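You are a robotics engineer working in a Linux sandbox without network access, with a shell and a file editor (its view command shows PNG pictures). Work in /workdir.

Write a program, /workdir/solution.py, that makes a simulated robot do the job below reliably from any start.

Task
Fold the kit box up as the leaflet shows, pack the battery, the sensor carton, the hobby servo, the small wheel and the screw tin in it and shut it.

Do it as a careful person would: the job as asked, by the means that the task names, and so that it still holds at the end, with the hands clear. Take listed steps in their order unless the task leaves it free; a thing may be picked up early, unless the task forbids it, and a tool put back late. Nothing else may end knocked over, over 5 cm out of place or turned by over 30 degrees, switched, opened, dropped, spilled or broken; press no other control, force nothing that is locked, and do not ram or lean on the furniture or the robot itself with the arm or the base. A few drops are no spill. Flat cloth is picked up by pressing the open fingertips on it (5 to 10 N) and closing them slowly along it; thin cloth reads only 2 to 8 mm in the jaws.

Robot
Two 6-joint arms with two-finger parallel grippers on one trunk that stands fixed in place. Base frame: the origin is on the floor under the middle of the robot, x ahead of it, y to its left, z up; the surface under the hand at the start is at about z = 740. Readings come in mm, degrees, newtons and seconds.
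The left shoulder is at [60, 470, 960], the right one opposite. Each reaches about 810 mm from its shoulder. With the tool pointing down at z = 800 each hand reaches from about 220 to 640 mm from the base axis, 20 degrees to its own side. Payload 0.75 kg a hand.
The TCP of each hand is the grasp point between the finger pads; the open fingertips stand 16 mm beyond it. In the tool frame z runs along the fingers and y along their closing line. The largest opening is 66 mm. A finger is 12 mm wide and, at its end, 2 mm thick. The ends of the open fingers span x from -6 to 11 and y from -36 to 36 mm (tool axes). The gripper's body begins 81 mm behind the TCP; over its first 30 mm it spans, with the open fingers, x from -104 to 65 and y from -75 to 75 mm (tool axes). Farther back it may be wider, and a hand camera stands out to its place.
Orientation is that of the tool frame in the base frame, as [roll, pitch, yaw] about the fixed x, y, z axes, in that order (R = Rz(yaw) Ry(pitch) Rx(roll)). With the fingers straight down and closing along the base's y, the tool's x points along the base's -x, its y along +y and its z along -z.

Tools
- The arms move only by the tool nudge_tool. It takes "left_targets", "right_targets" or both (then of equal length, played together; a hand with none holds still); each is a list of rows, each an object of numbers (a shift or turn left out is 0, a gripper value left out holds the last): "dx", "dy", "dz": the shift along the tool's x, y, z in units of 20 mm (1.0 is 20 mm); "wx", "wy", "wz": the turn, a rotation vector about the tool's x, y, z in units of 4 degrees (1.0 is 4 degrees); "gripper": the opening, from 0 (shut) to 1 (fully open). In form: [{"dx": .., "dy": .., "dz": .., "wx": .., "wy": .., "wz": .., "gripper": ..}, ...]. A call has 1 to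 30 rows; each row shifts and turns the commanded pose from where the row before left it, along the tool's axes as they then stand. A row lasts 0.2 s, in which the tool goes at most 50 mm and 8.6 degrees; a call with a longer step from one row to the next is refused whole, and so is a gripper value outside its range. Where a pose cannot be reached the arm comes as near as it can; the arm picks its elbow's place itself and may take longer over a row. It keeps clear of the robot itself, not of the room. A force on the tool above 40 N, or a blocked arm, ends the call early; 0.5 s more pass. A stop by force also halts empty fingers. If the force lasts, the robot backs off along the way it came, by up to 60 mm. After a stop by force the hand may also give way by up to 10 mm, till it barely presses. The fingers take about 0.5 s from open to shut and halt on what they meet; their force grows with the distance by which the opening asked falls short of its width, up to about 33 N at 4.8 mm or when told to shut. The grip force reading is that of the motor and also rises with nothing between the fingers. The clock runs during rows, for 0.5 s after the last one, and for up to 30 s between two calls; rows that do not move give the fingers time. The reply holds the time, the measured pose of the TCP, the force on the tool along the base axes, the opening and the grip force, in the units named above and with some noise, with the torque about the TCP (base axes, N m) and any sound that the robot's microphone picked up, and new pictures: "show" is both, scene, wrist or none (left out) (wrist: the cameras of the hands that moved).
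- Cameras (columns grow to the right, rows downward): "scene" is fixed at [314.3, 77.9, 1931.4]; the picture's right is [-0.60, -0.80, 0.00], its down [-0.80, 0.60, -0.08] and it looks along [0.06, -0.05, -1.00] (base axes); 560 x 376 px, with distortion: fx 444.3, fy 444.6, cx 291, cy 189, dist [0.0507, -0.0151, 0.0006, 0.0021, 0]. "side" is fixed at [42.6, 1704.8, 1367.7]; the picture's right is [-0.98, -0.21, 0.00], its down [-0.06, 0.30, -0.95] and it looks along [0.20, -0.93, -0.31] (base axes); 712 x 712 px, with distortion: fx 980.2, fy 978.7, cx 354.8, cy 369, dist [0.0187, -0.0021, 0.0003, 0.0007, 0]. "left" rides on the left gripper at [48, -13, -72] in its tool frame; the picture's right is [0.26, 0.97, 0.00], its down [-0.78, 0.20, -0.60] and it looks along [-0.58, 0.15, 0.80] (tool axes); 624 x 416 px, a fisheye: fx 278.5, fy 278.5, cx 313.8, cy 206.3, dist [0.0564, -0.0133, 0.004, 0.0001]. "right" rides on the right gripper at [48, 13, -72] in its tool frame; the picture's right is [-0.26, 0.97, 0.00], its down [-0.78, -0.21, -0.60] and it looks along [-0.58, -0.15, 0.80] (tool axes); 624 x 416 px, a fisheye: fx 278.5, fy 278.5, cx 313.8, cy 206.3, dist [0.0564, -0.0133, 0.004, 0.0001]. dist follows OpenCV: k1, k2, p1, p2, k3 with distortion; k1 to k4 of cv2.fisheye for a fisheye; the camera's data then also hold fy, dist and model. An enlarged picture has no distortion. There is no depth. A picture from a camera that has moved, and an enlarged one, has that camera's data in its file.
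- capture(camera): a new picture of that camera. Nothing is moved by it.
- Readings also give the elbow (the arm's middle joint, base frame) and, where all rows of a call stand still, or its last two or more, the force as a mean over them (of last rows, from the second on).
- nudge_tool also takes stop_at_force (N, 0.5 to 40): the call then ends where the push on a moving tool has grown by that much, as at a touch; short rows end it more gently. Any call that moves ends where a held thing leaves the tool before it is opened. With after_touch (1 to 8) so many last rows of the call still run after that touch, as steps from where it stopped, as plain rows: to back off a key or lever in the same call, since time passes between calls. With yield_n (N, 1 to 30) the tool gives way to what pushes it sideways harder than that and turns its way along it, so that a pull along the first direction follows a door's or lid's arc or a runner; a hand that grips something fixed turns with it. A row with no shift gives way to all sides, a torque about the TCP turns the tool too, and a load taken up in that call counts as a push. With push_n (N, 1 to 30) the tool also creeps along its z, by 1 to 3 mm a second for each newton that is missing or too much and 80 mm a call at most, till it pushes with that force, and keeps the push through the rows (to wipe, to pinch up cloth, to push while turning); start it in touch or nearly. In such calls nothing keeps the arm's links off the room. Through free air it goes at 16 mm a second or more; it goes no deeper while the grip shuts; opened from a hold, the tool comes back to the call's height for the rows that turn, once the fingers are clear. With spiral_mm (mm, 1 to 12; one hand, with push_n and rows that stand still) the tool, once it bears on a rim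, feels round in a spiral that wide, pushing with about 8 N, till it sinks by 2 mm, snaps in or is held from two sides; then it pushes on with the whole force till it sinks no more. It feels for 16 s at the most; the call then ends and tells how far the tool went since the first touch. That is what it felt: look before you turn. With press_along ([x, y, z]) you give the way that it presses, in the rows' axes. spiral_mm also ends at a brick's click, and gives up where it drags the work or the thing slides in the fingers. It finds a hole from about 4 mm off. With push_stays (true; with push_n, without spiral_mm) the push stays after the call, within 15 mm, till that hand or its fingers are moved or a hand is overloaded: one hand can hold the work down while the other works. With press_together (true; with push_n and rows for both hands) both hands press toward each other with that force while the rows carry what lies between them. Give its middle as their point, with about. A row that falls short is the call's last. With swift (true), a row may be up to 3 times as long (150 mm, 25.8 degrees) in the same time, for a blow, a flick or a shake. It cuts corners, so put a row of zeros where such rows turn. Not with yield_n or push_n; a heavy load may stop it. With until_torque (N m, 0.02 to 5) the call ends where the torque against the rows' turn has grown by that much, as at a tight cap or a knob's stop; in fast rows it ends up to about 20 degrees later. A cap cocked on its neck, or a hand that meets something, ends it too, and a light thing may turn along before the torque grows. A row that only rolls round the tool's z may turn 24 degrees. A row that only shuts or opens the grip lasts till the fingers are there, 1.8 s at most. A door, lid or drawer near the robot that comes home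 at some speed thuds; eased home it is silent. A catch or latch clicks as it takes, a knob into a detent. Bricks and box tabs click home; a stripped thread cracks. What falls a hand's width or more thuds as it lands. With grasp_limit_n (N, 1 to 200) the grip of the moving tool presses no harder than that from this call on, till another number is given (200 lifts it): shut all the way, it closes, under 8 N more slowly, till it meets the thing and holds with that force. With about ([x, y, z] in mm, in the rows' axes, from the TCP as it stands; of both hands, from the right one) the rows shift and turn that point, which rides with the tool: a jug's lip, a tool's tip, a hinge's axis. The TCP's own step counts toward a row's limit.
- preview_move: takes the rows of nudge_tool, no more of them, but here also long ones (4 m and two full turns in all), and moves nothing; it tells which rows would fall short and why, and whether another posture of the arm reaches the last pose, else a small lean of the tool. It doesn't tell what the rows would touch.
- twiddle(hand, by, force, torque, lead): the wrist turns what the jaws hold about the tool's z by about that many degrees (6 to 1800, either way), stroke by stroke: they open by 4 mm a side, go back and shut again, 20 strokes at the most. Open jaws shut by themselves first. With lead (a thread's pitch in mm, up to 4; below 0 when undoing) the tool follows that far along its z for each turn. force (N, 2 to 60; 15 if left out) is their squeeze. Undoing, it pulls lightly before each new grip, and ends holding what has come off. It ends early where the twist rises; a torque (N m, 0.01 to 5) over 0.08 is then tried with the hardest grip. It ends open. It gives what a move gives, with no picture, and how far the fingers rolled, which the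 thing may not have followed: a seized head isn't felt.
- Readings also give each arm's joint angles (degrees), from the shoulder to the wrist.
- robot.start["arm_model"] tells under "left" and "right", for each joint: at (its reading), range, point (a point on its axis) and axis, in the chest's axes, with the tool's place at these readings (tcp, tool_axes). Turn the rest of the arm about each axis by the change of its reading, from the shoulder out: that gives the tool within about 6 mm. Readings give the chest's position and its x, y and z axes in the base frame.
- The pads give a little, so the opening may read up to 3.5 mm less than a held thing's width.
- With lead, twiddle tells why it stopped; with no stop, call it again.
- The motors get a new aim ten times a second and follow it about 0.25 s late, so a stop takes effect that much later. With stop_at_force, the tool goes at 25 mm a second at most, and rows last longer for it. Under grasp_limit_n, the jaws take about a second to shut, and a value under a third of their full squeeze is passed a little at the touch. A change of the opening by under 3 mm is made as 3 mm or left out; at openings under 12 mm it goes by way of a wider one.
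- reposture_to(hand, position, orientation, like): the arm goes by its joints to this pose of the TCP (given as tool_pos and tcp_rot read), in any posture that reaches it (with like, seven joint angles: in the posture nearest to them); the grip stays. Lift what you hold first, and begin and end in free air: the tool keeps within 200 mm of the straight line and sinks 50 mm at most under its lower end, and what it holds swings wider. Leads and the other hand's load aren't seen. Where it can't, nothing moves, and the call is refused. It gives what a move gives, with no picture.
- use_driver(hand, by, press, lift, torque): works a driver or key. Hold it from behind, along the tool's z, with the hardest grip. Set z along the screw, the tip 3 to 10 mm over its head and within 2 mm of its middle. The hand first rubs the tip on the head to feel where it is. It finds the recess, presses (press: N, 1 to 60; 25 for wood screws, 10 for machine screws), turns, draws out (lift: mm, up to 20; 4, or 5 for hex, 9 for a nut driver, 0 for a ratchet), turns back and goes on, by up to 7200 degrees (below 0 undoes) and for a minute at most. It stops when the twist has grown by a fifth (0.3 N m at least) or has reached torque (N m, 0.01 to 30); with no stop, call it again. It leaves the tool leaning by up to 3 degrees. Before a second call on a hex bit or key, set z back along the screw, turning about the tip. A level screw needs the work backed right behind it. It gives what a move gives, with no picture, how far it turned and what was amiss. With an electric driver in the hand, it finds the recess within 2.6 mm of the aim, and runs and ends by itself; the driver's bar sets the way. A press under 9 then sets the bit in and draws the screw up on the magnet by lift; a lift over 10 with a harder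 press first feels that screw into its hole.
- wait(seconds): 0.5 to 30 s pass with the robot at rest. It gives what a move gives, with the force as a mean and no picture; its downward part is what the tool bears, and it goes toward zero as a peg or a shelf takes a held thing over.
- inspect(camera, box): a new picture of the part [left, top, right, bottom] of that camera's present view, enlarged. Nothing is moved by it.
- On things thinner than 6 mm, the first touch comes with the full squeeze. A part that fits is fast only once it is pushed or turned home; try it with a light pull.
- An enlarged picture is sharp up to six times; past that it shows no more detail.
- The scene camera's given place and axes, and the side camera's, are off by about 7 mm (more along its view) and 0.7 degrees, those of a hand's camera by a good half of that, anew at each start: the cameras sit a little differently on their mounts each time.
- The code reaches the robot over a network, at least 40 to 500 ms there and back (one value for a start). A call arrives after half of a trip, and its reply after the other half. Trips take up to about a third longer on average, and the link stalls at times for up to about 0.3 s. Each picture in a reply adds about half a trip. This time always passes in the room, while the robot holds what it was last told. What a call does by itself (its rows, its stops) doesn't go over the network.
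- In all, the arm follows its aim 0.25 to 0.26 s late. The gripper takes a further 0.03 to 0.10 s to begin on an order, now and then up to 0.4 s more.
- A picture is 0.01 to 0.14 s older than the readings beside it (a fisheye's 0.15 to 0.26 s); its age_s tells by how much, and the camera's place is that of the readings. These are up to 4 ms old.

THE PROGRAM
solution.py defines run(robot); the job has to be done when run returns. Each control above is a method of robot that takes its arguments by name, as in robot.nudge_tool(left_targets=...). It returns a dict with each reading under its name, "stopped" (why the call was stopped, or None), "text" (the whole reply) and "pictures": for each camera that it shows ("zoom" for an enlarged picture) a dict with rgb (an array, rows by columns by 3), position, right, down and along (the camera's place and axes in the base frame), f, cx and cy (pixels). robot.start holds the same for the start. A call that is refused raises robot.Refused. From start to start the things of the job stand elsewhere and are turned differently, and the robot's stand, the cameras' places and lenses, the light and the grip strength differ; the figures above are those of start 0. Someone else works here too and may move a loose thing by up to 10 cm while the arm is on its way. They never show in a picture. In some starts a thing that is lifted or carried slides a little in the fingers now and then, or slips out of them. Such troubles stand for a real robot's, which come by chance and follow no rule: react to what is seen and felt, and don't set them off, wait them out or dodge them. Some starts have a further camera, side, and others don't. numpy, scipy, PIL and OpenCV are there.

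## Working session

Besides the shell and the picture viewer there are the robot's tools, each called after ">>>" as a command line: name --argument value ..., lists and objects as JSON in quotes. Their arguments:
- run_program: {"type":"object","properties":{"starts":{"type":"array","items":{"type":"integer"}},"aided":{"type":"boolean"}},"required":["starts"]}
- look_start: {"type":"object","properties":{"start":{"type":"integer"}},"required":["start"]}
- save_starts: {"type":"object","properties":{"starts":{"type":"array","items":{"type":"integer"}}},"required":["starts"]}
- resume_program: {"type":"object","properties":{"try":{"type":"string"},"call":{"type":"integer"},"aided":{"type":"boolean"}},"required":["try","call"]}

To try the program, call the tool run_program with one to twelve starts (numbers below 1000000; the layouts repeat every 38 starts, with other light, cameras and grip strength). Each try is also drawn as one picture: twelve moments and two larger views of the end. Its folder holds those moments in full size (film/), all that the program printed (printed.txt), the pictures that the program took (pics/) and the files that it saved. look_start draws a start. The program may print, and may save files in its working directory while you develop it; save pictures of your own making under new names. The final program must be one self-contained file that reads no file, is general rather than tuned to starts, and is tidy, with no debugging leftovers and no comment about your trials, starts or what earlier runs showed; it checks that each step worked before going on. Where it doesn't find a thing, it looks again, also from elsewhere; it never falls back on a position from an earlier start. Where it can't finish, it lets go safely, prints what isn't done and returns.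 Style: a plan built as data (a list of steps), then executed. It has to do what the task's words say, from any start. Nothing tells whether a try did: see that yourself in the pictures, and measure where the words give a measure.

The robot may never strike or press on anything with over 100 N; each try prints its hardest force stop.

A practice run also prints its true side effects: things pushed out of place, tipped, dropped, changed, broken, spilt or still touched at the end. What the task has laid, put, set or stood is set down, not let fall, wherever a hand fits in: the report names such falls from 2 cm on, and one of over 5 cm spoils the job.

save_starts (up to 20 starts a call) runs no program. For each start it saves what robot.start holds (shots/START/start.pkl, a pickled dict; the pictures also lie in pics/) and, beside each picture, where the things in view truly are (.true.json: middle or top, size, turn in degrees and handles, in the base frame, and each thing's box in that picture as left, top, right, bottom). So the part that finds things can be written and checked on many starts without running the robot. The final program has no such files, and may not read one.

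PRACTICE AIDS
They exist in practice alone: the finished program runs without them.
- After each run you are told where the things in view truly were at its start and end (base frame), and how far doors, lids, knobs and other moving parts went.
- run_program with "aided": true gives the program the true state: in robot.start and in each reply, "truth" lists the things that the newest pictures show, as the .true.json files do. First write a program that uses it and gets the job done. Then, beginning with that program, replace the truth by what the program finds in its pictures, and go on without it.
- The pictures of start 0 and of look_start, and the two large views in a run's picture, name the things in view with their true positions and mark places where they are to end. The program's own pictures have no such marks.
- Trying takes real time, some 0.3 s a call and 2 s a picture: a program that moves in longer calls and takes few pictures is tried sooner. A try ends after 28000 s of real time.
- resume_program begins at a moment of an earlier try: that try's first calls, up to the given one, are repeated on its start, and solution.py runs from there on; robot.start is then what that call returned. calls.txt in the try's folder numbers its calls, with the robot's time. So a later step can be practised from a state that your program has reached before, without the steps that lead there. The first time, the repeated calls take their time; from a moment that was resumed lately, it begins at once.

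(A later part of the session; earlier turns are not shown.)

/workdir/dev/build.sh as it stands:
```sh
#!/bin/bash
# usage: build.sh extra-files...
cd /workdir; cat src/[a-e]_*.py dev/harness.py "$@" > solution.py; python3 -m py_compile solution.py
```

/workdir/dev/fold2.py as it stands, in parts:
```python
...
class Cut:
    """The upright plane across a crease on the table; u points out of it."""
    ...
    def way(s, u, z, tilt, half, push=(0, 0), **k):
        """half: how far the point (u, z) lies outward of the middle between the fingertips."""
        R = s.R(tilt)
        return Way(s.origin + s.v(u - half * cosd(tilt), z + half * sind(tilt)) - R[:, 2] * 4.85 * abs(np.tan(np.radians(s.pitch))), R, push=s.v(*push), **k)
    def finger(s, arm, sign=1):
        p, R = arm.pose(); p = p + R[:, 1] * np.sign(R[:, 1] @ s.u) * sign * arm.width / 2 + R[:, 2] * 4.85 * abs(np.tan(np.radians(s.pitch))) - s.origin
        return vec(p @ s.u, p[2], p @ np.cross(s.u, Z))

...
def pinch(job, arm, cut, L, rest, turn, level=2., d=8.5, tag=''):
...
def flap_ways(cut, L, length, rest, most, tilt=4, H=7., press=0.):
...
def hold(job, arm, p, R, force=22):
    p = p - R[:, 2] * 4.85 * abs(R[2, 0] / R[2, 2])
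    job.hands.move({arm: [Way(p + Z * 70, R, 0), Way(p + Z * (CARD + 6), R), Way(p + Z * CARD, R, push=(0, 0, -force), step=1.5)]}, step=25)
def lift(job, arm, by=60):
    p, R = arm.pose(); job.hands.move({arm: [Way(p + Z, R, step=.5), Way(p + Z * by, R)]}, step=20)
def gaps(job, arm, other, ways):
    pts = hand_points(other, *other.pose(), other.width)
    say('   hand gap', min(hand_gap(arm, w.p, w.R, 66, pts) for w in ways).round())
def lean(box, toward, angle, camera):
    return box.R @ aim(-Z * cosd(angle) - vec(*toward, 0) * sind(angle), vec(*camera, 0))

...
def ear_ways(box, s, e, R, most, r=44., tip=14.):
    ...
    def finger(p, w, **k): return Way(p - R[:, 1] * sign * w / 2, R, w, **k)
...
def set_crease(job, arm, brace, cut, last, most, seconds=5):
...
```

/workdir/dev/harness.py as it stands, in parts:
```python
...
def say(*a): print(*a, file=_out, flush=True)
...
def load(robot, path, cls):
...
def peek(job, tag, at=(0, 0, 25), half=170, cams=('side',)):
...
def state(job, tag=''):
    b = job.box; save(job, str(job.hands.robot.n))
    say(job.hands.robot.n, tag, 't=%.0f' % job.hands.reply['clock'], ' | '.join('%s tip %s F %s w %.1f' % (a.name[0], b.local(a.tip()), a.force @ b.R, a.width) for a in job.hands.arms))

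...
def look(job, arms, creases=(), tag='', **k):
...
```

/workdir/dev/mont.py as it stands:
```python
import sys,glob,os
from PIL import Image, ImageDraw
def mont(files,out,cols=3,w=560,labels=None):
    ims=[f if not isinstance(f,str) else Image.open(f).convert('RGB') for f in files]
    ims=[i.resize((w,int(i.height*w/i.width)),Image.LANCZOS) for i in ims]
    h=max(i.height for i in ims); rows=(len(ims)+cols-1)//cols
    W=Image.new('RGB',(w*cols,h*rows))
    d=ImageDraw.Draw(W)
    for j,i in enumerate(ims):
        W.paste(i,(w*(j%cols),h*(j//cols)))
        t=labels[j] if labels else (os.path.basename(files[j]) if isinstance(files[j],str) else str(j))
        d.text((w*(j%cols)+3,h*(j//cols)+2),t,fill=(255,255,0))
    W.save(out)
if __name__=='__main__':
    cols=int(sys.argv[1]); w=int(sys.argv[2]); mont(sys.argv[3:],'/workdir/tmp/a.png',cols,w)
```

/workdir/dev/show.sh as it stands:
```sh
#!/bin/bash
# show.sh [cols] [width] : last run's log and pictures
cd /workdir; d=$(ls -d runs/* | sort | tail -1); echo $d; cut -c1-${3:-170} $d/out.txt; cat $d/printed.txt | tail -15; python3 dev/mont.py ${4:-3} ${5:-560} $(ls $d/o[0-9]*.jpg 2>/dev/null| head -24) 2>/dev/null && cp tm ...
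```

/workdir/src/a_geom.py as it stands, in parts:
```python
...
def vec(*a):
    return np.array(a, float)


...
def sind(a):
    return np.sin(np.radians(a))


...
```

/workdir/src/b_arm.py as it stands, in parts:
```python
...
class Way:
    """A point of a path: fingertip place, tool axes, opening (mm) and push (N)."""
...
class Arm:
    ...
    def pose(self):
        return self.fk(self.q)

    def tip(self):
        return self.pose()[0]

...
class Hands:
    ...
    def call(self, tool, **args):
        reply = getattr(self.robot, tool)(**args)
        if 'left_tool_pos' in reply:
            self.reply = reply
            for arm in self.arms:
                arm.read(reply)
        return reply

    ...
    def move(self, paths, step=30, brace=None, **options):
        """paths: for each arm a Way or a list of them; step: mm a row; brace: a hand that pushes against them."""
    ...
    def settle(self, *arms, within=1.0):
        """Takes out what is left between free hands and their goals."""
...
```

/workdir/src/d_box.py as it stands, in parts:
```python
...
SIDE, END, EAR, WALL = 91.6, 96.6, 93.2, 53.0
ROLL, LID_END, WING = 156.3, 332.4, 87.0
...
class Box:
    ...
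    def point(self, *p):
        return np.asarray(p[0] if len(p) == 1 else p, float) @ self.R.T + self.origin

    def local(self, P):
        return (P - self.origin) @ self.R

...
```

>>> resume_program --try "039_start0" --call 72 --aided true

```text
start 0: the program ran to its end; ended at 188 s after 6 calls; force stops 1, the hardest at 41 N; side effects: kit box is still touched; kit box inner is still touched; picture: runs/041_start0/film.png
truly, at the start (base frame, mm): kit box middle [410.0, 48.0, 741.0], turned 179.0 degrees; battery middle [540.0, 304.0, 749.0], turned 128.0 degrees; kit box inside top [410.0, 46.0, 743.0], turned 179.0 degrees; sensor carton middle [483.0, 406.0, 750.0], turned -41.0 degrees; hobby servo middle [301.0, 436.0, 750.0], turned 20.0 degrees; small wheel middle [341.0, -412.0, 750.0], turned 125.0 degrees; screw tin middle [435.0, -381.0, 750.0], turned 57.0 degrees; kit box right back ear middle [289.0, -72.0, 741.0], turned to 0.0 degrees (shut 90.0, open 0.0); kit box back wall middle [407.0, -76.0, 741.0], turned to -0.0 degrees (shut 90.0, open 0.0); kit box right lid wing middle [296.0, -194.0, 741.0], turned to 0.0 degrees (shut 90.0, open 0.0); kit box lid middle [404.0, -194.0, 741.0], turned to 0.0 degrees (shut 90.0, open 0.0); kit box right side middle [292.0, 51.0, 741.0], turned to 0.0 degrees (shut 90.0, open 0.0); kit box wall top middle [414.0, 201.0, 741.0], turned to -0.0 degrees (shut 90.0, open 0.0); kit box front wall middle [413.0, 171.0, 741.0], turned to -0.0 degrees (shut 90.0, open 0.0); kit box inner wall middle [415.0, 230.0, 741.0], turned to -0.0 degrees (shut 90.0, open 0.0); kit box right front ear middle [295.0, 173.0, 741.0], turned to -0.0 degrees (shut 90.0, open 0.0)
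truly, at the end (base frame, mm): kit box middle [408.0, 48.0, 741.0], turned -180.0 degrees; battery middle [540.0, 304.0, 749.0], turned 128.0 degrees; kit box inside top [408.0, 47.0, 743.0], turned -180.0 degrees; sensor carton middle [483.0, 406.0, 750.0], turned -41.0 degrees; hobby servo middle [301.0, 436.0, 750.0], turned 20.0 degrees; small wheel middle [341.0, -412.0, 750.0], turned 125.0 degrees; screw tin middle [435.0, -381.0, 750.0], turned 57.0 degrees; kit box wall top middle [408.0, 141.0, 796.0], turned to 56.7 degrees (shut 90.0, open 0.0); kit box front wall middle [408.0, 144.0, 768.0], turned to 91.3 degrees (shut 90.0, open 0.0); kit box inner wall middle [408.0, 112.0, 799.0], turned to 30.3 degrees (shut 90.0, open 0.0); kit box back wall middle [408.0, -75.0, 742.0], turned to 0.2 degrees (shut 90.0, open 0.0); kit box left front ear middle [474.0, 132.0, 770.0], turned to 110.1 degrees (shut 90.0, open 0.0); kit box right front ear middle [342.0, 136.0, 771.0], turned to 100.4 degrees (shut 90.0, open 0.0); kit box right back ear middle [296.0, -68.0, 766.0], turned to -37.1 degrees (shut 90.0, open 0.0); kit box right side middle [313.0, 48.0, 768.0], turned to 83.5 degrees (shut 90.0, open 0.0); kit box left back ear middle [521.0, -66.0, 766.0], turned to -42.5 degrees (shut 90.0, open 0.0)
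truly, parts that move: kit box right back ear turns from 90 (shut) to 0 (open) degrees: 0 at the start, -37.2 to 0 on the way, -37.1 at the end; kit box back wall turns from 90 (shut) to 0 (open) degrees: -0 at the start, -0 to 0.3 on the way, 0.2 at the end; kit box right lid wing turns from 90 (shut) to 0 (open) degrees: 0 at the start, 0 to 0 on the way, 0 at the end; kit box lid turns from 90 (shut) to 0 (open) degrees: 0 at the start, 0 to 0 on the way, 0 at the end; kit box right side turns from 90 (shut) to 0 (open) degrees: 0 at the start, 0 to 92.9 on the way, 83.5 at the end; kit box wall top turns from 90 (shut) to 0 (open) degrees: -0 at the start, -0 to 56.7 on the way, 56.7 at the end; kit box front wall turns from 90 (shut) to 0 (open) degrees: -0 at the start, -0.2 to 91.6 on the way, 91.3 at the end; kit box inner wall turns from 90 (shut) to 0 (open) degrees: -0 at the start, -0 to 36.2 on the way, 30.3 at the end
```

```bash
cd /workdir && dev/show.sh 4 400 200
```

```text
runs/041_start0
0 [ 1.2 73.  -1.3] [60.1 46.8 -1.3] [ 1.7 -2.6  1.4] 64.5 0.2 [ 1.3  1.9 -1.7]
74 r0 side front_wall=86 inner_wall=17 Lback_ear=-42 Lfront_ear=89 Rback_ear=-37 Rfront_ear=89 Rside=82 wall_top=4 box [406.0, 50.0, 741.0] -179.0
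74  t=184 l tip [   1.3 -127.2   59.9] F [ 1.7 -2.6  1.4] w 64.5 | r tip [ 4.9 69.1  3.6] F [-0.9  1.1 25.1] w 0.0
1 [-19.5  60.2  -1.1] [26.  40.1 -0.5] [  9.7 -14.5  18.6] 49.7 0.1 [ 0.8 -4.8 -2.9]
76 r1 side front_wall=92 inner_wall=34 Lback_ear=-42 Lfront_ear=117 Rback_ear=-37 Rfront_ear=100 Rside=83 wall_top=53 box [407.0, 50.0, 741.0] -180.0
76  t=186 l tip [  0.8 -99.9  50.2] F [  9.7 -14.5  18.6] w 49.7 | r tip [ 4.5 69.4  3.4] F [-2.2  1.1 23.8] w 0.0
77 !! {'stopped': 'stopped in row 5 (left hand): the force on the tool passed its limit at 41 N (the readings are from after the stop); the commanded pose is now the measured one', 'stopped in row 5 (
2 [-20.6  59.8   0.6] [20.2 41.3  2. ] [ 2.2 -3.2  6.5] 44.8 0.0 [ -1.3  -6.6 -15.6]
78 r2 side front_wall=91 inner_wall=30 Lback_ear=-42 Lfront_ear=110 Rback_ear=-37 Rfront_ear=100 Rside=84 wall_top=57 box [408.0, 48.0, 741.0] -180.0
78  t=188 l tip [ -1.3 -96.4  50.5] F [ 2.2 -3.2  6.5] w 44.8 | r tip [ 4.1 70.1  4.3] F [3.2 4.4 8.4] w 0.0
```

```bash
cd /workdir
cat > dev/e27.py <<'EOF'
def run(robot):
    job = load(robot, '039_start0/ck_82.pkl', Job)
    H, box = job.hands, job.box; F, K = H.arms; P = box.point
    cut = Cut(box, (0, -END), (0, -1), (1, 0), 0)
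    u, z, _ = cut.finger(F, -1)
    for tilt in (-6, -12, -18):
        gap = max(0, 32 * sind(-tilt - 5))
        w = cut.way(u, z - 2, tilt, -(8 + gap) / 2, (0, -10), grip=0, dwell=2)
        ok = H.move({F: w}, step=4); say(tilt, cut.finger(F, -1), cut.finger(F), F.force @ box.R, F.width, H.reply['left_ft_torque'], H.reply['left_tcp_rot']); peek(job, 't%d' % tilt, (0, -90, 35), 110); state(job)
        if not ok: break
    p, R = F.pose()
    H.move({F: [Way(p, R, 40, dwell=2), Way(p + Z * 60, R, 40), Way(P(0, -60, 130), lean(box, (0, 0), 0, (1, 0)), 66)]}, step=15, show='wrist')
    peek(job, 'end', (0, -90, 35), 130); state(job, 'end')
EOF
dev/build.sh dev/job0.py dev/fold2.py dev/fold3.py dev/e27.py
```

```text
(no output)
```

>>> resume_program --try "039_start0" --call 82 --aided true

```text
start 0: the program ran to its end; ended at 200 s after 8 calls; force stops 0; side effects: kit box is still touched; picture: runs/042_start0/film.png
truly, at the start (base frame, mm): kit box middle [410.0, 48.0, 741.0], turned 179.0 degrees; battery middle [540.0, 304.0, 749.0], turned 128.0 degrees; kit box inside top [410.0, 46.0, 743.0], turned 179.0 degrees; sensor carton middle [483.0, 406.0, 750.0], turned -41.0 degrees; hobby servo middle [301.0, 436.0, 750.0], turned 20.0 degrees; small wheel middle [341.0, -412.0, 750.0], turned 125.0 degrees; screw tin middle [435.0, -381.0, 750.0], turned 57.0 degrees; kit box right back ear middle [289.0, -72.0, 741.0], turned to 0.0 degrees (shut 90.0, open 0.0); kit box back wall middle [407.0, -76.0, 741.0], turned to -0.0 degrees (shut 90.0, open 0.0); kit box right lid wing middle [296.0, -194.0, 741.0], turned to 0.0 degrees (shut 90.0, open 0.0); kit box lid middle [404.0, -194.0, 741.0], turned to 0.0 degrees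 (shut 90.0, open 0.0); kit box right side middle [292.0, 51.0, 741.0], turned to 0.0 degrees (shut 90.0, open 0.0); kit box wall top middle [414.0, 201.0, 741.0], turned to -0.0 degrees (shut 90.0, open 0.0); kit box front wall middle [413.0, 171.0, 741.0], turned to -0.0 degrees (shut 90.0, open 0.0); kit box inner wall middle [415.0, 230.0, 741.0], turned to -0.0 degrees (shut 90.0, open 0.0); kit box right front ear middle [295.0, 173.0, 741.0], turned to -0.0 degrees (shut 90.0, open 0.0)
truly, at the end (base frame, mm): kit box middle [407.0, 50.0, 741.0], turned -179.0 degrees; battery middle [540.0, 304.0, 749.0], turned 128.0 degrees; kit box inside top [407.0, 48.0, 743.0], turned -179.0 degrees; sensor carton middle [483.0, 406.0, 750.0], turned -41.0 degrees; hobby servo middle [301.0, 436.0, 750.0], turned 20.0 degrees; small wheel middle [341.0, -412.0, 750.0], turned 125.0 degrees; screw tin middle [435.0, -381.0, 750.0], turned 57.0 degrees; kit box back wall middle [408.0, -74.0, 742.0], turned to 0.3 degrees (shut 90.0, open 0.0); kit box wall top middle [406.0, 143.0, 796.0], turned to 72.0 degrees (shut 90.0, open 0.0); kit box right back ear middle [298.0, -68.0, 767.0], turned to -37.1 degrees (shut 90.0, open 0.0); kit box right side middle [314.0, 49.0, 768.0], turned to 88.5 degrees (shut 90.0, open 0.0); kit box inner wall middle [406.0, 139.0, 770.0], turned to 106.8 degrees (shut 90.0, open 0.0); kit box left back ear middle [520.0, -64.0, 767.0], turned to -42.5 degrees (shut 90.0, open 0.0); kit box left side middle [499.0, 51.0, 768.0], turned to 88.5 degrees (shut 90.0, open 0.0); kit box front wall middle [406.0, 146.0, 768.0], turned to 89.8 degrees (shut 90.0, open 0.0); kit box right front ear middle [343.0, 142.0, 769.0], turned to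 89.6 degrees (shut 90.0, open 0.0)
truly, parts that move: kit box right back ear turns from 90 (shut) to 0 (open) degrees: 0 at the start, -37.1 to 0 on the way, -37.1 at the end; kit box back wall turns from 90 (shut) to 0 (open) degrees: -0 at the start, -0 to 0.3 on the way, 0.3 at the end; kit box right lid wing turns from 90 (shut) to 0 (open) degrees: 0 at the start, 0 to 0 on the way, 0 at the end; kit box lid turns from 90 (shut) to 0 (open) degrees: 0 at the start, 0 to 0 on the way, 0 at the end; kit box right side turns from 90 (shut) to 0 (open) degrees: 0 at the start, 0 to 88.5 on the way, 88.5 at the end; kit box wall top turns from 90 (shut) to 0 (open) degrees: -0 at the start, -0 to 73.1 on the way, 72 at the end; kit box front wall turns from 90 (shut) to 0 (open) degrees: -0 at the start, -0 to 90.5 on the way, 89.8 at the end; kit box inner wall turns from 90 (shut) to 0 (open) degrees: -0 at the start, -0 to 113.3 on the way, 106.8 at the end
```

```bash
cd /workdir && dev/show.sh 4 400 200
```

```text
runs/042_start0
-6 [-9.8 23.1  0.9] [-0.9 23.9  0.9] [ 0.9 -2.   9.4] 8.9 [-0.51, 0.02, 0.03] [172.2, 0.7, 178.3]
84 t-6 side front_wall=90 inner_wall=111 Lback_ear=-42 Lside=88 Rback_ear=-37 Rfront_ear=90 Rside=88 wall_top=69 box [407.0, 50.0, 741.0] -179.0
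84  t=194 l tip [ -0.9 -91.2  23.5] F [ 0.9 -2.   9.4] w 8.9 | r tip [ 4.8 69.3  3.6] F [-0.4 -1.7 23.2] w 0.0
-12 [-9.8 22.1  1.1] [ 1.3 24.4  1. ] [ 2.7 -3.7  8.1] 11.3 [-1.34, -0.57, -0.04] [166.2, 0.6, 178.8]
86 t-12 side front_wall=90 inner_wall=108 Lback_ear=-42 Lside=88 Rback_ear=-37 Rfront_ear=90 Rside=88 wall_top=72 box [407.0, 50.0, 741.0] -179.0
86  t=196 l tip [ -1.  -92.3  23.3] F [ 2.7 -3.7  8.1] w 11.3 | r tip [ 4.7 69.4  3.6] F [-0.7 -1.1 23.2] w 0.0
-18 [-9.9 20.6  1. ] [ 4.3 25.1  0.8] [ 1.2 -2.6  5.4] 14.9 [-1.46, -0.08, -0.03] [160.4, 0.4, 178.8]
88 t-18 side front_wall=90 inner_wall=107 Lback_ear=-42 Lside=88 Rback_ear=-37 Rfront_ear=90 Rside=88 wall_top=73 box [407.0, 50.0, 741.0] -179.0
88  t=197 l tip [ -0.9 -93.8  22.8] F [ 1.2 -2.6  5.4] w 14.9 | r tip [ 4.8 69.4  3.6] F [ 0.2 -0.4 24.5] w 0.0
90 end side front_wall=90 inner_wall=107 Lback_ear=-42 Lside=88 Rback_ear=-37 Rfront_ear=90 Rside=88 wall_top=72 box [407.0, 50.0, 741.0] -179.0
90 end t=200 l tip [  0.1 -59.4 131. ] F [-4.6  3.6 -0.5] w 65.9 | r tip [ 4.9 69.4  3.7] F [-1.4 -0.6 23.5] w 0.0
```

```bash
cd /workdir && python3 - <<'EOF'
import json
for l in open('runs/042_start0/log.jsonl'):
    d=json.loads(l); print(d['n'],d['call'],[k for k in d if not k.startswith(('left_','right_','chest'))])
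EOF
grep -i -r "click\|sound\|heard" runs/042_start0/calls.txt runs/042_start0/printed.txt runs/0*/out.txt | head; cat runs/042_start0/calls.txt | tail -10 | cut -c1-200; ls runs/042_start0 runs/042_start0/pics | head -40
```

```text
83 nudge_tool ['stopped', 'clock', "left joints allow a turn about the tool's z of", 'truth', 'n', 'call', 'tag', 'pics']
84 inspect ['stopped', '5.65 times; it has an f, cx and cy of its own', 'truth', 'n', 'call', 'tag', 'pics']
85 nudge_tool ['stopped', 'clock', "left joints allow a turn about the tool's z of", 'truth', 'n', 'call', 'tag', 'pics']
86 inspect ['stopped', '5.65 times; it has an f, cx and cy of its own', 'truth', 'n', 'call', 'tag', 'pics']
87 nudge_tool ['stopped', 'clock', "left joints allow a turn about the tool's z of", 'truth', 'n', 'call', 'tag', 'pics']
88 inspect ['stopped', '5.65 times; it has an f, cx and cy of its own', 'truth', 'n', 'call', 'tag', 'pics']
89 nudge_tool ['stopped', 'clock', "left joints allow a turn about the tool's z of", 'truth', 'n', 'call', 'tag', 'pics']
90 inspect ['stopped', '4.77 times; it has an f, cx and cy of its own', 'truth', 'n', 'call', 'tag', 'pics']
81 191.8 s nudge_tool
82 192.0 s inspect
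83 193.7 s nudge_tool
84 193.8 s inspect
85 195.5 s nudge_tool
86 195.6 s inspect
87 197.2 s nudge_tool
88 197.3 s inspect
89 200.2 s nudge_tool
90 200.3 s inspect
runs/042_start0:
calls.txt
ck_84.pkl
ck_86.pkl
ck_88.pkl
ck_90.pkl
film
film.png
log.jsonl
out.txt
p084_t-6_side.jpg
p086_t-12_side.jpg
p088_t-18_side.jpg
p090_end_side.jpg
pics
printed.txt
solution.py

runs/042_start0/pics:
114_zoom.json
114_zoom.png
116_zoom.json
116_zoom.png
119_zoom.json
119_zoom.png
121_zoom.json
121_zoom.png
122_left.json
122_left.png
123_zoom.json
123_zoom.png
```

View /workdir/tmp/a.png

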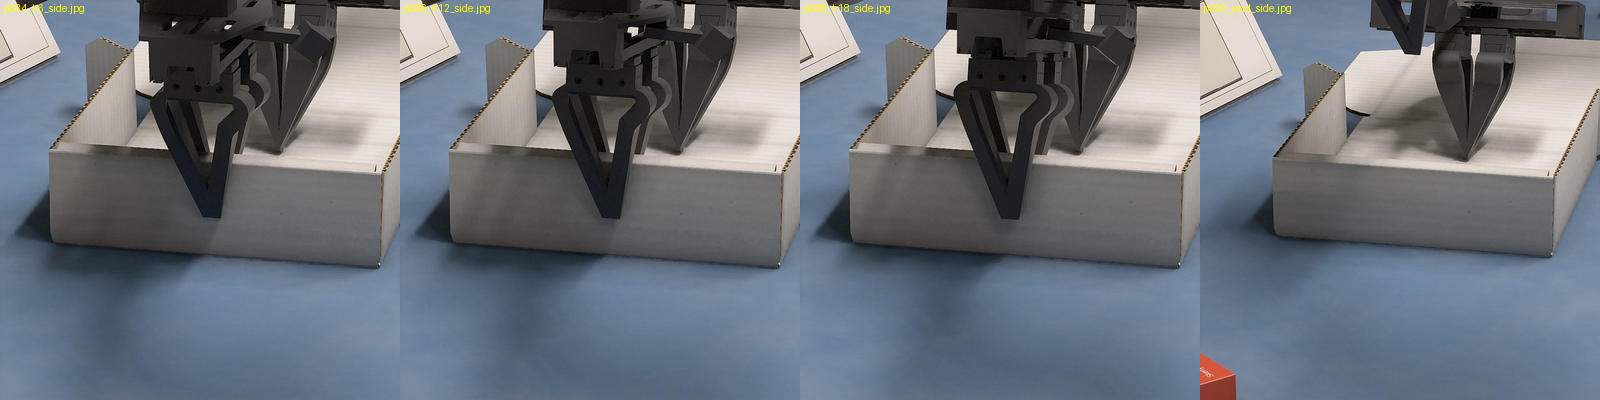

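```bash
cd /workdir
cat > dev/e27.py <<'EOF'
def run(robot):
    job = load(robot, '042_start0/ck_90.pkl', Job)
    H, box = job.hands, job.box; F, K = H.arms; P = box.point
    R = lean(box, (0, 0), 0, (0, -1)); R = lean(box, (0, 0), 0, (1, 0))
    p = P(0, -89.5, 56)
    H.move({F: [Way(p + Z * 30, R, 0), Way(p + Z * 6, R, 0, step=8, dwell=1)]}, step=20); H.settle(F)
    for f in (10, 20, 30):
        ok = H.move({F: Way(p, R, 0, (0, 0, -f), step=1.5, dwell=3)}); say(f, box.local(F.tip()), F.force @ box.R, [l for l in H.reply['text'].split('\n') if not l.startswith(('left', 'right', 'chest'))]); peek(job, 't%d' % f, (0, -90, 35), 110); state(job)
        if not ok: break
    H.move({F: [Way(p + Z * 3, R, step=1), Way(p + Z * 60, R, 40), Way(P(0, -30, 110), lean(box, (0, 0), 0, (1, 0)), 66)]}, step=15, show='wrist')
    peek(job, 'end', (0, -90, 35), 130); state(job, 'end')
EOF
dev/build.sh dev/job0.py dev/fold2.py dev/fold3.py dev/e27.py
```

```text
(no output)
```

>>> resume_program --try "042_start0" --call 90 --aided true

```text
start 0: the program ran to its end; ended at 212 s after 10 calls; force stops 0; side effects: kit box is still touched; picture: runs/043_start0/film.png
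truly, at the start (base frame, mm): kit box middle [410.0, 48.0, 741.0], turned 179.0 degrees; battery middle [540.0, 304.0, 749.0], turned 128.0 degrees; kit box inside top [410.0, 46.0, 743.0], turned 179.0 degrees; sensor carton middle [483.0, 406.0, 750.0], turned -41.0 degrees; hobby servo middle [301.0, 436.0, 750.0], turned 20.0 degrees; small wheel middle [341.0, -412.0, 750.0], turned 125.0 degrees; screw tin middle [435.0, -381.0, 750.0], turned 57.0 degrees; kit box right back ear middle [289.0, -72.0, 741.0], turned to 0.0 degrees (shut 90.0, open 0.0); kit box back wall middle [407.0, -76.0, 741.0], turned to -0.0 degrees (shut 90.0, open 0.0); kit box right lid wing middle [296.0, -194.0, 741.0], turned to 0.0 degrees (shut 90.0, open 0.0); kit box lid middle [404.0, -194.0, 741.0], turned to 0.0 degrees (shut 90.0, open 0.0); kit box right side middle [292.0, 51.0, 741.0], turned to 0.0 degrees (shut 90.0, open 0.0); kit box wall top middle [414.0, 201.0, 741.0], turned to -0.0 degrees (shut 90.0, open 0.0); kit box front wall middle [413.0, 171.0, 741.0], turned to -0.0 degrees (shut 90.0, open 0.0); kit box inner wall middle [415.0, 230.0, 741.0], turned to -0.0 degrees (shut 90.0, open 0.0); kit box right front ear middle [295.0, 173.0, 741.0], turned to -0.0 degrees (shut 90.0, open 0.0)
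truly, at the end (base frame, mm): kit box middle [407.0, 50.0, 741.0], turned -179.0 degrees; battery middle [540.0, 304.0, 749.0], turned 128.0 degrees; kit box inside top [407.0, 48.0, 743.0], turned -179.0 degrees; sensor carton middle [483.0, 406.0, 750.0], turned -41.0 degrees; hobby servo middle [301.0, 436.0, 750.0], turned 20.0 degrees; small wheel middle [341.0, -412.0, 750.0], turned 125.0 degrees; screw tin middle [435.0, -381.0, 750.0], turned 57.0 degrees; kit box back wall middle [408.0, -74.0, 742.0], turned to 0.3 degrees (shut 90.0, open 0.0); kit box wall top middle [406.0, 143.0, 795.0], turned to 84.1 degrees (shut 90.0, open 0.0); kit box right back ear middle [298.0, -68.0, 768.0], turned to -37.1 degrees (shut 90.0, open 0.0); kit box inner wall middle [406.0, 139.0, 769.0], turned to 95.1 degrees (shut 90.0, open 0.0); kit box right side middle [315.0, 49.0, 768.0], turned to 89.0 degrees (shut 90.0, open 0.0); kit box front wall middle [406.0, 146.0, 768.0], turned to 89.5 degrees (shut 90.0, open 0.0); kit box left back ear middle [519.0, -64.0, 768.0], turned to -42.5 degrees (shut 90.0, open 0.0); kit box left side middle [499.0, 51.0, 768.0], turned to 89.0 degrees (shut 90.0, open 0.0); kit box right front ear middle [343.0, 142.0, 769.0], turned to 89.6 degrees (shut 90.0, open 0.0)
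truly, parts that move: kit box right back ear turns from 90 (shut) to 0 (open) degrees: 0 at the start, -37.1 to 0 on the way, -37.1 at the end; kit box back wall turns from 90 (shut) to 0 (open) degrees: -0 at the start, -0 to 0.3 on the way, 0.3 at the end; kit box right lid wing turns from 90 (shut) to 0 (open) degrees: 0 at the start, 0 to 0 on the way, 0 at the end; kit box lid turns from 90 (shut) to 0 (open) degrees: 0 at the start, 0 to 0 on the way, 0 at the end; kit box right side turns from 90 (shut) to 0 (open) degrees: 0 at the start, 0 to 89 on the way, 89 at the end; kit box wall top turns from 90 (shut) to 0 (open) degrees: -0 at the start, -0 to 84.1 on the way, 84.1 at the end; kit box front wall turns from 90 (shut) to 0 (open) degrees: -0 at the start, -0 to 90.5 on the way, 89.5 at the end; kit box inner wall turns from 90 (shut) to 0 (open) degrees: -0 at the start, -0 to 113.3 on the way, 95.1 at the end
```

```bash
cd /workdir && dev/show.sh 4 400 200
```

```text
runs/043_start0
93 !! {'heard': 'click, click'}
10 [  1.3 -89.6  57.3] [ 0.1  0.4 14.1] ['clock: 205.4', 'heard: click, click']
94 t10 side front_wall=90 inner_wall=99 Lback_ear=-42 Lside=89 Rback_ear=-37 Rfront_ear=90 Rside=89 wall_top=80 box [407.0, 50.0, 741.0] -179.0
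94  t=205 l tip [  1.3 -89.6  57.3] F [ 0.1  0.4 14.1] w 0.0 | r tip [ 4.8 69.4  3.6] F [-1.8 -2.8 21.2] w 0.0
20 [  1.3 -89.2  57.3] [ 2.  -1.6 19.6] ['clock: 207.2']
96 t20 side front_wall=90 inner_wall=99 Lback_ear=-42 Lside=89 Rback_ear=-37 Rfront_ear=90 Rside=89 wall_top=80 box [407.0, 50.0, 741.0] -179.0
96  t=207 l tip [  1.3 -89.2  57.3] F [ 2.  -1.6 19.6] w 0.0 | r tip [ 4.8 69.4  3.6] F [-1.6 -2.1 22.6] w 0.0
30 [  1.2 -88.9  56.9] [ 2.2 -1.9 25.9] ['clock: 208.9']
98 t30 side front_wall=90 inner_wall=96 Lback_ear=-42 Lside=89 Rback_ear=-37 Rfront_ear=90 Rside=89 wall_top=83 box [407.0, 50.0, 741.0] -179.0
98  t=209 l tip [  1.2 -88.9  56.9] F [ 2.2 -1.9 25.9] w 0.0 | r tip [ 4.7 69.4  3.6] F [-1.2 -2.3 22.4] w 0.0
100 end side front_wall=90 inner_wall=95 Lback_ear=-42 Lside=89 Rback_ear=-37 Rfront_ear=90 Rside=89 wall_top=84 box [407.0, 50.0, 741.0] -179.0
100 end t=212 l tip [  1.7 -30.  111.5] F [ 2.7 -4.2 -0.2] w 65.9 | r tip [ 4.9 69.4  3.6] F [-0.3 -1.6 24.9] w 0.0
```

```bash
cd /workdir
cat > dev/e28.py <<'EOF'
def run(robot):
    job = load(robot, '043_start0/ck_100.pkl', Job)
    H, box = job.hands, job.box; F, K = H.arms; P = box.point
    box.at = vec(407, 46, 180.5); box.fold.update({'front': 90, 'top': 84, 'inner': 95, ('side', 1): 89, ('side', -1): 89})
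    H.move({F: Way(P(0, -110, 130), lean(box, (0, -1), 10, (1, 0)), 66, dwell=1)}, show='wrist'); look(job, [F], [], 'a')
    lift(job, K, 80)
    H.move({K: [Way(P(0, 140, 130), lean(box, (0, 1), 10, (1, 0)), 66), Way(P(0, 150, 120), lean(box, (0, 1), 20, (0, 1)), 66, dwell=1)]}, show='wrist'); look(job, [K], [('back ear', 1), ('back ear', -1)], 'b')
    hold(job, F, P(0, -25, 0), lean(box, (0, -1), 20, (0, 1))); state(job, 'held')
    for s in (-1, 1):
        name = ('back ear', s); R = Cut(box, (s * SIDE, 60), (s, 0), (0, 1), 20).R(6)
        ways, back = ear_ways(box, s, 1, R, 148); gaps(job, K, F, ways + back)
        H.move({K: ways}, step=20, brace=F); H.call('wait', seconds=4); state(job, 'ear'); say(K.goal[0] - K.tip()); peek(job, 'ear', (s * 60, 90, 30), 110)
        H.move({K: back}, step=20, brace=F); box.fold.update({name: 87})
    H.move({K: Way(P(0, 170, 130), R, 66, dwell=1)}, show='wrist'); look(job, [K], [('back ear', 1), ('back ear', -1)], 'rel'); state(job, 'ears')
    p, R = F.pose(); d = vec(0, 110, 0)
    H.move({F: [Way(p, R, push=(0, 0, -10), step=.3), Way(p + d * .05, R, push=(0, 4, -10), step=3), Way(p + d, R, push=(0, 4, -10), step=12), Way(p + d, R, push=(0, 0, -10), dwell=1)]}); box.at += d
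    H.move({K: Way(P(0, 240, 130), lean(box, (0, 1), 10, (0, 1)), 66, dwell=1)}, show='wrist'); look(job, [K], [], 'drag'); state(job, 'drag'); peek(job, 'drag', (0, 100, 30), 250)
    lift(job, F, 70)
    H.move({K: Way(P(0, 330, 130), lean(box, (0, 1), 10, (0, 1)), 66)})
    hold(job, F, P(0, 180, 0), lean(box, (0, -1), 20, (0, 1))); state(job, 'held'); peek(job, 'held', (0, 150, 30), 250)
EOF
dev/build.sh dev/job0.py dev/fold2.py dev/fold3.py dev/e28.py
```

```text
(no output)
```

>>> resume_program --try "043_start0" --call 100 --aided true

```text
start 0: the program ran to its end; ended at 269 s after 21 calls; force stops 0; side effects: kit box lid is still touched; picture: runs/044_start0/film.png
truly, at the start (base frame, mm): kit box middle [410.0, 48.0, 741.0], turned 179.0 degrees; battery middle [540.0, 304.0, 749.0], turned 128.0 degrees; kit box inside top [410.0, 46.0, 743.0], turned 179.0 degrees; sensor carton middle [483.0, 406.0, 750.0], turned -41.0 degrees; hobby servo middle [301.0, 436.0, 750.0], turned 20.0 degrees; small wheel middle [341.0, -412.0, 750.0], turned 125.0 degrees; screw tin middle [435.0, -381.0, 750.0], turned 57.0 degrees; kit box right back ear middle [289.0, -72.0, 741.0], turned to 0.0 degrees (shut 90.0, open 0.0); kit box back wall middle [407.0, -76.0, 741.0], turned to -0.0 degrees (shut 90.0, open 0.0); kit box right lid wing middle [296.0, -194.0, 741.0], turned to 0.0 degrees (shut 90.0, open 0.0); kit box lid middle [404.0, -194.0, 741.0], turned to 0.0 degrees (shut 90.0, open 0.0); kit box right side middle [292.0, 51.0, 741.0], turned to 0.0 degrees (shut 90.0, open 0.0); kit box wall top middle [414.0, 201.0, 741.0], turned to -0.0 degrees (shut 90.0, open 0.0); kit box front wall middle [413.0, 171.0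, 741.0], turned to -0.0 degrees (shut 90.0, open 0.0); kit box inner wall middle [415.0, 230.0, 741.0], turned to -0.0 degrees (shut 90.0, open 0.0); kit box right front ear middle [295.0, 173.0, 741.0], turned to -0.0 degrees (shut 90.0, open 0.0)
truly, at the end (base frame, mm): kit box middle [405.0, 149.0, 742.0], turned -178.0 degrees; battery middle [540.0, 304.0, 749.0], turned 128.0 degrees; kit box inside top [405.0, 147.0, 743.0], turned -178.0 degrees; sensor carton middle [483.0, 406.0, 750.0], turned -41.0 degrees; hobby servo middle [301.0, 436.0, 750.0], turned 20.0 degrees; small wheel middle [341.0, -412.0, 750.0], turned 125.0 degrees; screw tin middle [435.0, -381.0, 750.0], turned 57.0 degrees; kit box back wall middle [409.0, 26.0, 741.0], turned to -0.2 degrees (shut 90.0, open 0.0); kit box lid middle [413.0, -92.0, 741.0], turned to 0.2 degrees (shut 90.0, open 0.0); kit box right back ear middle [345.0, 53.0, 769.0], turned to 88.4 degrees (shut 90.0, open 0.0); kit box left back ear middle [471.0, 57.0, 769.0], turned to 88.1 degrees (shut 90.0, open 0.0); kit box right lid wing middle [305.0, -99.0, 742.0], turned to 0.1 degrees (shut 90.0, open 0.0); kit box left lid wing middle [521.0, -92.0, 742.0], turned to 0.1 degrees (shut 90.0, open 0.0); kit box lid flap middle [416.0, -206.0, 742.0], turned to 0.1 degrees (shut 90.0, open 0.0); kit box right side middle [313.0, 146.0, 768.0], turned to 88.9 degrees (shut 90.0, open 0.0); kit box left side middle [497.0, 152.0, 768.0], turned to 89.0 degrees (shut 90.0, open 0.0)
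truly, parts that move: kit box right back ear turns from 90 (shut) to 0 (open) degrees: 0 at the start, -37.1 to 153.1 on the way, 88.4 at the end; kit box back wall turns from 90 (shut) to 0 (open) degrees: -0 at the start, -0.2 to 0.3 on the way, -0.2 at the end; kit box right lid wing turns from 90 (shut) to 0 (open) degrees: 0 at the start, 0 to 0.1 on the way, 0.1 at the end; kit box lid turns from 90 (shut) to 0 (open) degrees: 0 at the start, -0.1 to 0.2 on the way, 0.2 at the end; kit box right side turns from 90 (shut) to 0 (open) degrees: 0 at the start, 0 to 89 on the way, 88.9 at the end; kit box wall top turns from 90 (shut) to 0 (open) degrees: -0 at the start, -0 to 84.1 on the way, 84.1 at the end; kit box front wall turns from 90 (shut) to 0 (open) degrees: -0 at the start, -0 to 90.5 on the way, 89.5 at the end; kit box inner wall turns from 90 (shut) to 0 (open) degrees: -0 at the start, -0 to 106.8 on the way, 95.1 at the end
```

```bash
cd /workdir && dev/show.sh 4 400 220 4 400
```

```text
runs/044_start0
101 look a [405.3  45.5 179.9] moved [-1.7 -0.5 -0.6]  all 51/64 0.1s | front_wall=90 inner_wall=95 Lback_ear=-42 Lside=89 Rback_ear=-37 Rfront_ear=90 Rside=89 wall_top=84 box [407.0, 50.0, 741.0] -179.0
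103 look b [406.4  44.5 180.1] moved [ 1.1 -1.   0.1] Rback_ear=-34(6/29) Lback_ear=-42(20/29) all 136/262 0.1s | front_wall=90 inner_wall=95 Lback_ear=-42 Lfront_ear=90 Rback_ear=-37 Rfront_ear=90 wall_top=84 box [406.0
104 held t=227 l tip [  2.1 -28.5   5.6] F [ 3.4 -4.4 28.1] w 0.0 | r tip [  1.4 149.5 120.5] F [-1.1 -0.6 -0.7] w 65.9
   hand gap 25.0
106 ear t=238 l tip [  2.3 -28.6   5.7] F [-3.7  1.5 22.1] w 0.0 | r tip [-41.6  68.9  18.9] F [3.2 3.3 1.2] w 31.3
[-6.2  1.8 -3.3]
107 ear side front_wall=90 inner_wall=95 Lback_ear=153 Lfront_ear=90 Lside=89 Rfront_ear=90 Rside=89 wall_top=84 box [406.0, 49.0, 741.0] -179.0
   hand gap 35.0
111 ear t=253 l tip [  2.5 -28.8   5.5] F [-1.4  1.5 22.3] w 0.0 | r tip [38.3 64.2 16.9] F [1.2 2.8 1.2] w 30.8
[ 2.9 -2.9 -1.3]
112 ear side front_wall=90 inner_wall=95 Lfront_ear=90 Lside=89 Rback_ear=153 Rfront_ear=90 Rside=89 wall_top=84 box [406.0, 49.0, 741.0] -179.0
114 look rel [405.6  45.1 180.6] moved [-0.8  0.6  0.5] Rback_ear=88(0/14) Lback_ear=87(0/22) all 77/164 0.2s | front_wall=90 inner_wall=95 Lback_ear=89 Lfront_ear=90 Lside=89 Rback_ear=89 Rfront_ear=90 Rside=89 wall_top
114 ears t=257 l tip [  1.4 -28.2   5.5] F [-2.5  2.2 24.7] w 0.0 | r tip [  2.  171.9 127.7] F [-2.5 -0.5 -0.2] w 65.9
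116 look drag [409.5 141.6 181. ] moved [  4.  -13.5   0.4]  all 124/239 0.1s | front_wall=90 inner_wall=95 Lback_ear=88 Lside=89 Rback_ear=88 Rfront_ear=90 Rside=89 wall_top=84 box [406.0, 148.0, 742.0] -178.0
116 drag t=262 l tip [  7.3 -40.4   6. ] F [-3.1  2.5  1.8] w 0.0 | r tip [  5.9 226.3 130.9] F [3.1 1.8 0. ] w 65.9
117 drag side front_wall=90 inner_wall=95 Lback_ear=88 Lside=89 Rback_ear=88 Rfront_ear=90 Rside=89 wall_top=84 box [406.0, 148.0, 742.0] -178.0
120 held t=269 l tip [  4.1 177.1   5.6] F [ 4.  -6.4 24.9] w 0.0 | r tip [ -0.4 332.6 129.3] F [-2.  -1.7  0.3] w 65.9
121 held side Lback_ear=88 Lside=89 Rback_ear=88 Rside=89 box [405.0, 149.0, 742.0] -178.0
```

```bash
cd /workdir && cat > dev/e29.py <<'EOF'
def fold_flap(job, F, K, name, cut, L, length, most, press, tag):
    H, box = job.hands, job.box
    H.move({F: cut().way(40, 70, 0, 33, dwell=1)}, show='wrist'); look(job, [F], [], 'pre')
    for _ in range(3):
        pinch(job, F, cut(), L, box.fold[name], 32); box.fold[name] += 11; look(job, [F], [name], 'p1')
        if box.fold[name] > 16: break
    ways, back = flap_ways(cut(), L, length, box.fold[name], most, H=6, press=press); gaps(job, F, K, ways + back)
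    H.move({F: ways}, brace=K); set_crease(job, F, K, cut(), ways[-1], most); peek(job, 'most', (0, 260, 20)); state(job, 'most')
    H.move({F: back}, brace=K); box.fold[name] = .6 * most
    H.move({F: Way(box.point(0, 330, 120), cut().R(0), dwell=1)}, show='wrist'); look(job, [F], [name], 'rel'); state(job, tag)
def run(robot):
    job = load(robot, '044_start0/ck_120.pkl', Job)
    H, box = job.hands, job.box; F, K = H.arms; P = box.point
    fold_flap(job, K, F, ('wing', 1), lambda: Cut(box, (WING, 278), (1, 0), (0, 1), 12), 44.4, 169, 105, 0, 'w1')
    fold_flap(job, K, F, ('wing', -1), lambda: Cut(box, (-WING, 278), (-1, 0), (0, 1), 15), 44.4, 169, 155, 4, 'w2')
    H.move({K: Way(P(0, 380, 120), lean(box, (0, 1), 0, (1, 0)))})
    lift(job, F, 15); hold(job, F, P(0, 165, 0), lean(box, (0, -1), 20, (0, 1)))
    fold_flap(job, K, F, 'flap', lambda: Cut(box, (0, LID_END), (0, 1), (1, 0), 0), 43.4, 163, 150, 0, 'flap')
EOF
dev/build.sh dev/job0.py dev/fold2.py dev/fold3.py dev/e29.py
```

```text
(no output)
```

>>> resume_program --try "044_start0" --call 120 --aided true

```text
start 0: the program ran to its end; ended at 392 s after 52 calls; force stops 0; side effects: kit box lid is still touched; picture: runs/045_start0/film.png
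truly, at the start (base frame, mm): kit box middle [410.0, 48.0, 741.0], turned 179.0 degrees; battery middle [540.0, 304.0, 749.0], turned 128.0 degrees; kit box inside top [410.0, 46.0, 743.0], turned 179.0 degrees; sensor carton middle [483.0, 406.0, 750.0], turned -41.0 degrees; hobby servo middle [301.0, 436.0, 750.0], turned 20.0 degrees; small wheel middle [341.0, -412.0, 750.0], turned 125.0 degrees; screw tin middle [435.0, -381.0, 750.0], turned 57.0 degrees; kit box right back ear middle [289.0, -72.0, 741.0], turned to 0.0 degrees (shut 90.0, open 0.0); kit box back wall middle [407.0, -76.0, 741.0], turned to -0.0 degrees (shut 90.0, open 0.0); kit box right lid wing middle [296.0, -194.0, 741.0], turned to 0.0 degrees (shut 90.0, open 0.0); kit box lid middle [404.0, -194.0, 741.0], turned to 0.0 degrees (shut 90.0, open 0.0); kit box right side middle [292.0, 51.0, 741.0], turned to 0.0 degrees (shut 90.0, open 0.0); kit box wall top middle [414.0, 201.0, 741.0], turned to -0.0 degrees (shut 90.0, open 0.0); kit box front wall middle [413.0, 171.0, 741.0], turned to -0.0 degrees (shut 90.0, open 0.0); kit box inner wall middle [415.0, 230.0, 741.0], turned to -0.0 degrees (shut 90.0, open 0.0); kit box right front ear middle [295.0, 173.0, 741.0], turned to -0.0 degrees (shut 90.0, open 0.0)
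truly, at the end (base frame, mm): kit box middle [416.0, 145.0, 741.0], turned 177.0 degrees; battery middle [540.0, 304.0, 749.0], turned 128.0 degrees; kit box inside top [416.0, 144.0, 743.0], turned 177.0 degrees; sensor carton middle [483.0, 406.0, 750.0], turned -41.0 degrees; hobby servo middle [301.0, 436.0, 750.0], turned 20.0 degrees; small wheel middle [341.0, -412.0, 750.0], turned 125.0 degrees; screw tin middle [435.0, -381.0, 750.0], turned 57.0 degrees; kit box back wall middle [409.0, 22.0, 741.0], turned to -0.1 degrees (shut 90.0, open 0.0); kit box right back ear middle [348.0, 54.0, 769.0], turned to 88.3 degrees (shut 90.0, open 0.0); kit box lid middle [403.0, -96.0, 741.0], turned to 0.1 degrees (shut 90.0, open 0.0); kit box left back ear middle [473.0, 48.0, 769.0], turned to 88.0 degrees (shut 90.0, open 0.0); kit box lid flap middle [399.0, -186.0, 764.0], turned to 91.4 degrees (shut 90.0, open 0.0); kit box left lid wing middle [486.0, -103.0, 762.0], turned to 99.8 degrees (shut 90.0, open 0.0); kit box right lid wing middle [306.0, -94.0, 760.0], turned to 60.0 degrees (shut 90.0, open 0.0); kit box right side middle [324.0, 150.0, 768.0], turned to 88.9 degrees (shut 90.0, open 0.0); kit box left side middle [507.0, 141.0, 768.0], turned to 89.0 degrees (shut 90.0, open 0.0)
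truly, parts that move: kit box right back ear turns from 90 (shut) to 0 (open) degrees: 0 at the start, -37.1 to 153.1 on the way, 88.3 at the end; kit box back wall turns from 90 (shut) to 0 (open) degrees: -0 at the start, -0.2 to 0.3 on the way, -0.1 at the end; kit box right lid wing turns from 90 (shut) to 0 (open) degrees: 0 at the start, 0 to 105.6 on the way, 60 at the end; kit box lid turns from 90 (shut) to 0 (open) degrees: 0 at the start, -0.1 to 0.2 on the way, 0.1 at the end; kit box right side turns from 90 (shut) to 0 (open) degrees: 0 at the start, 0 to 89 on the way, 88.9 at the end; kit box wall top turns from 90 (shut) to 0 (open) degrees: -0 at the start, -0 to 84.1 on the way, 84.1 at the end; kit box front wall turns from 90 (shut) to 0 (open) degrees: -0 at the start, -0 to 89.5 on the way, 89.5 at the end; kit box inner wall turns from 90 (shut) to 0 (open) degrees: -0 at the start, -0 to 95.1 on the way, 95.1 at the end
```

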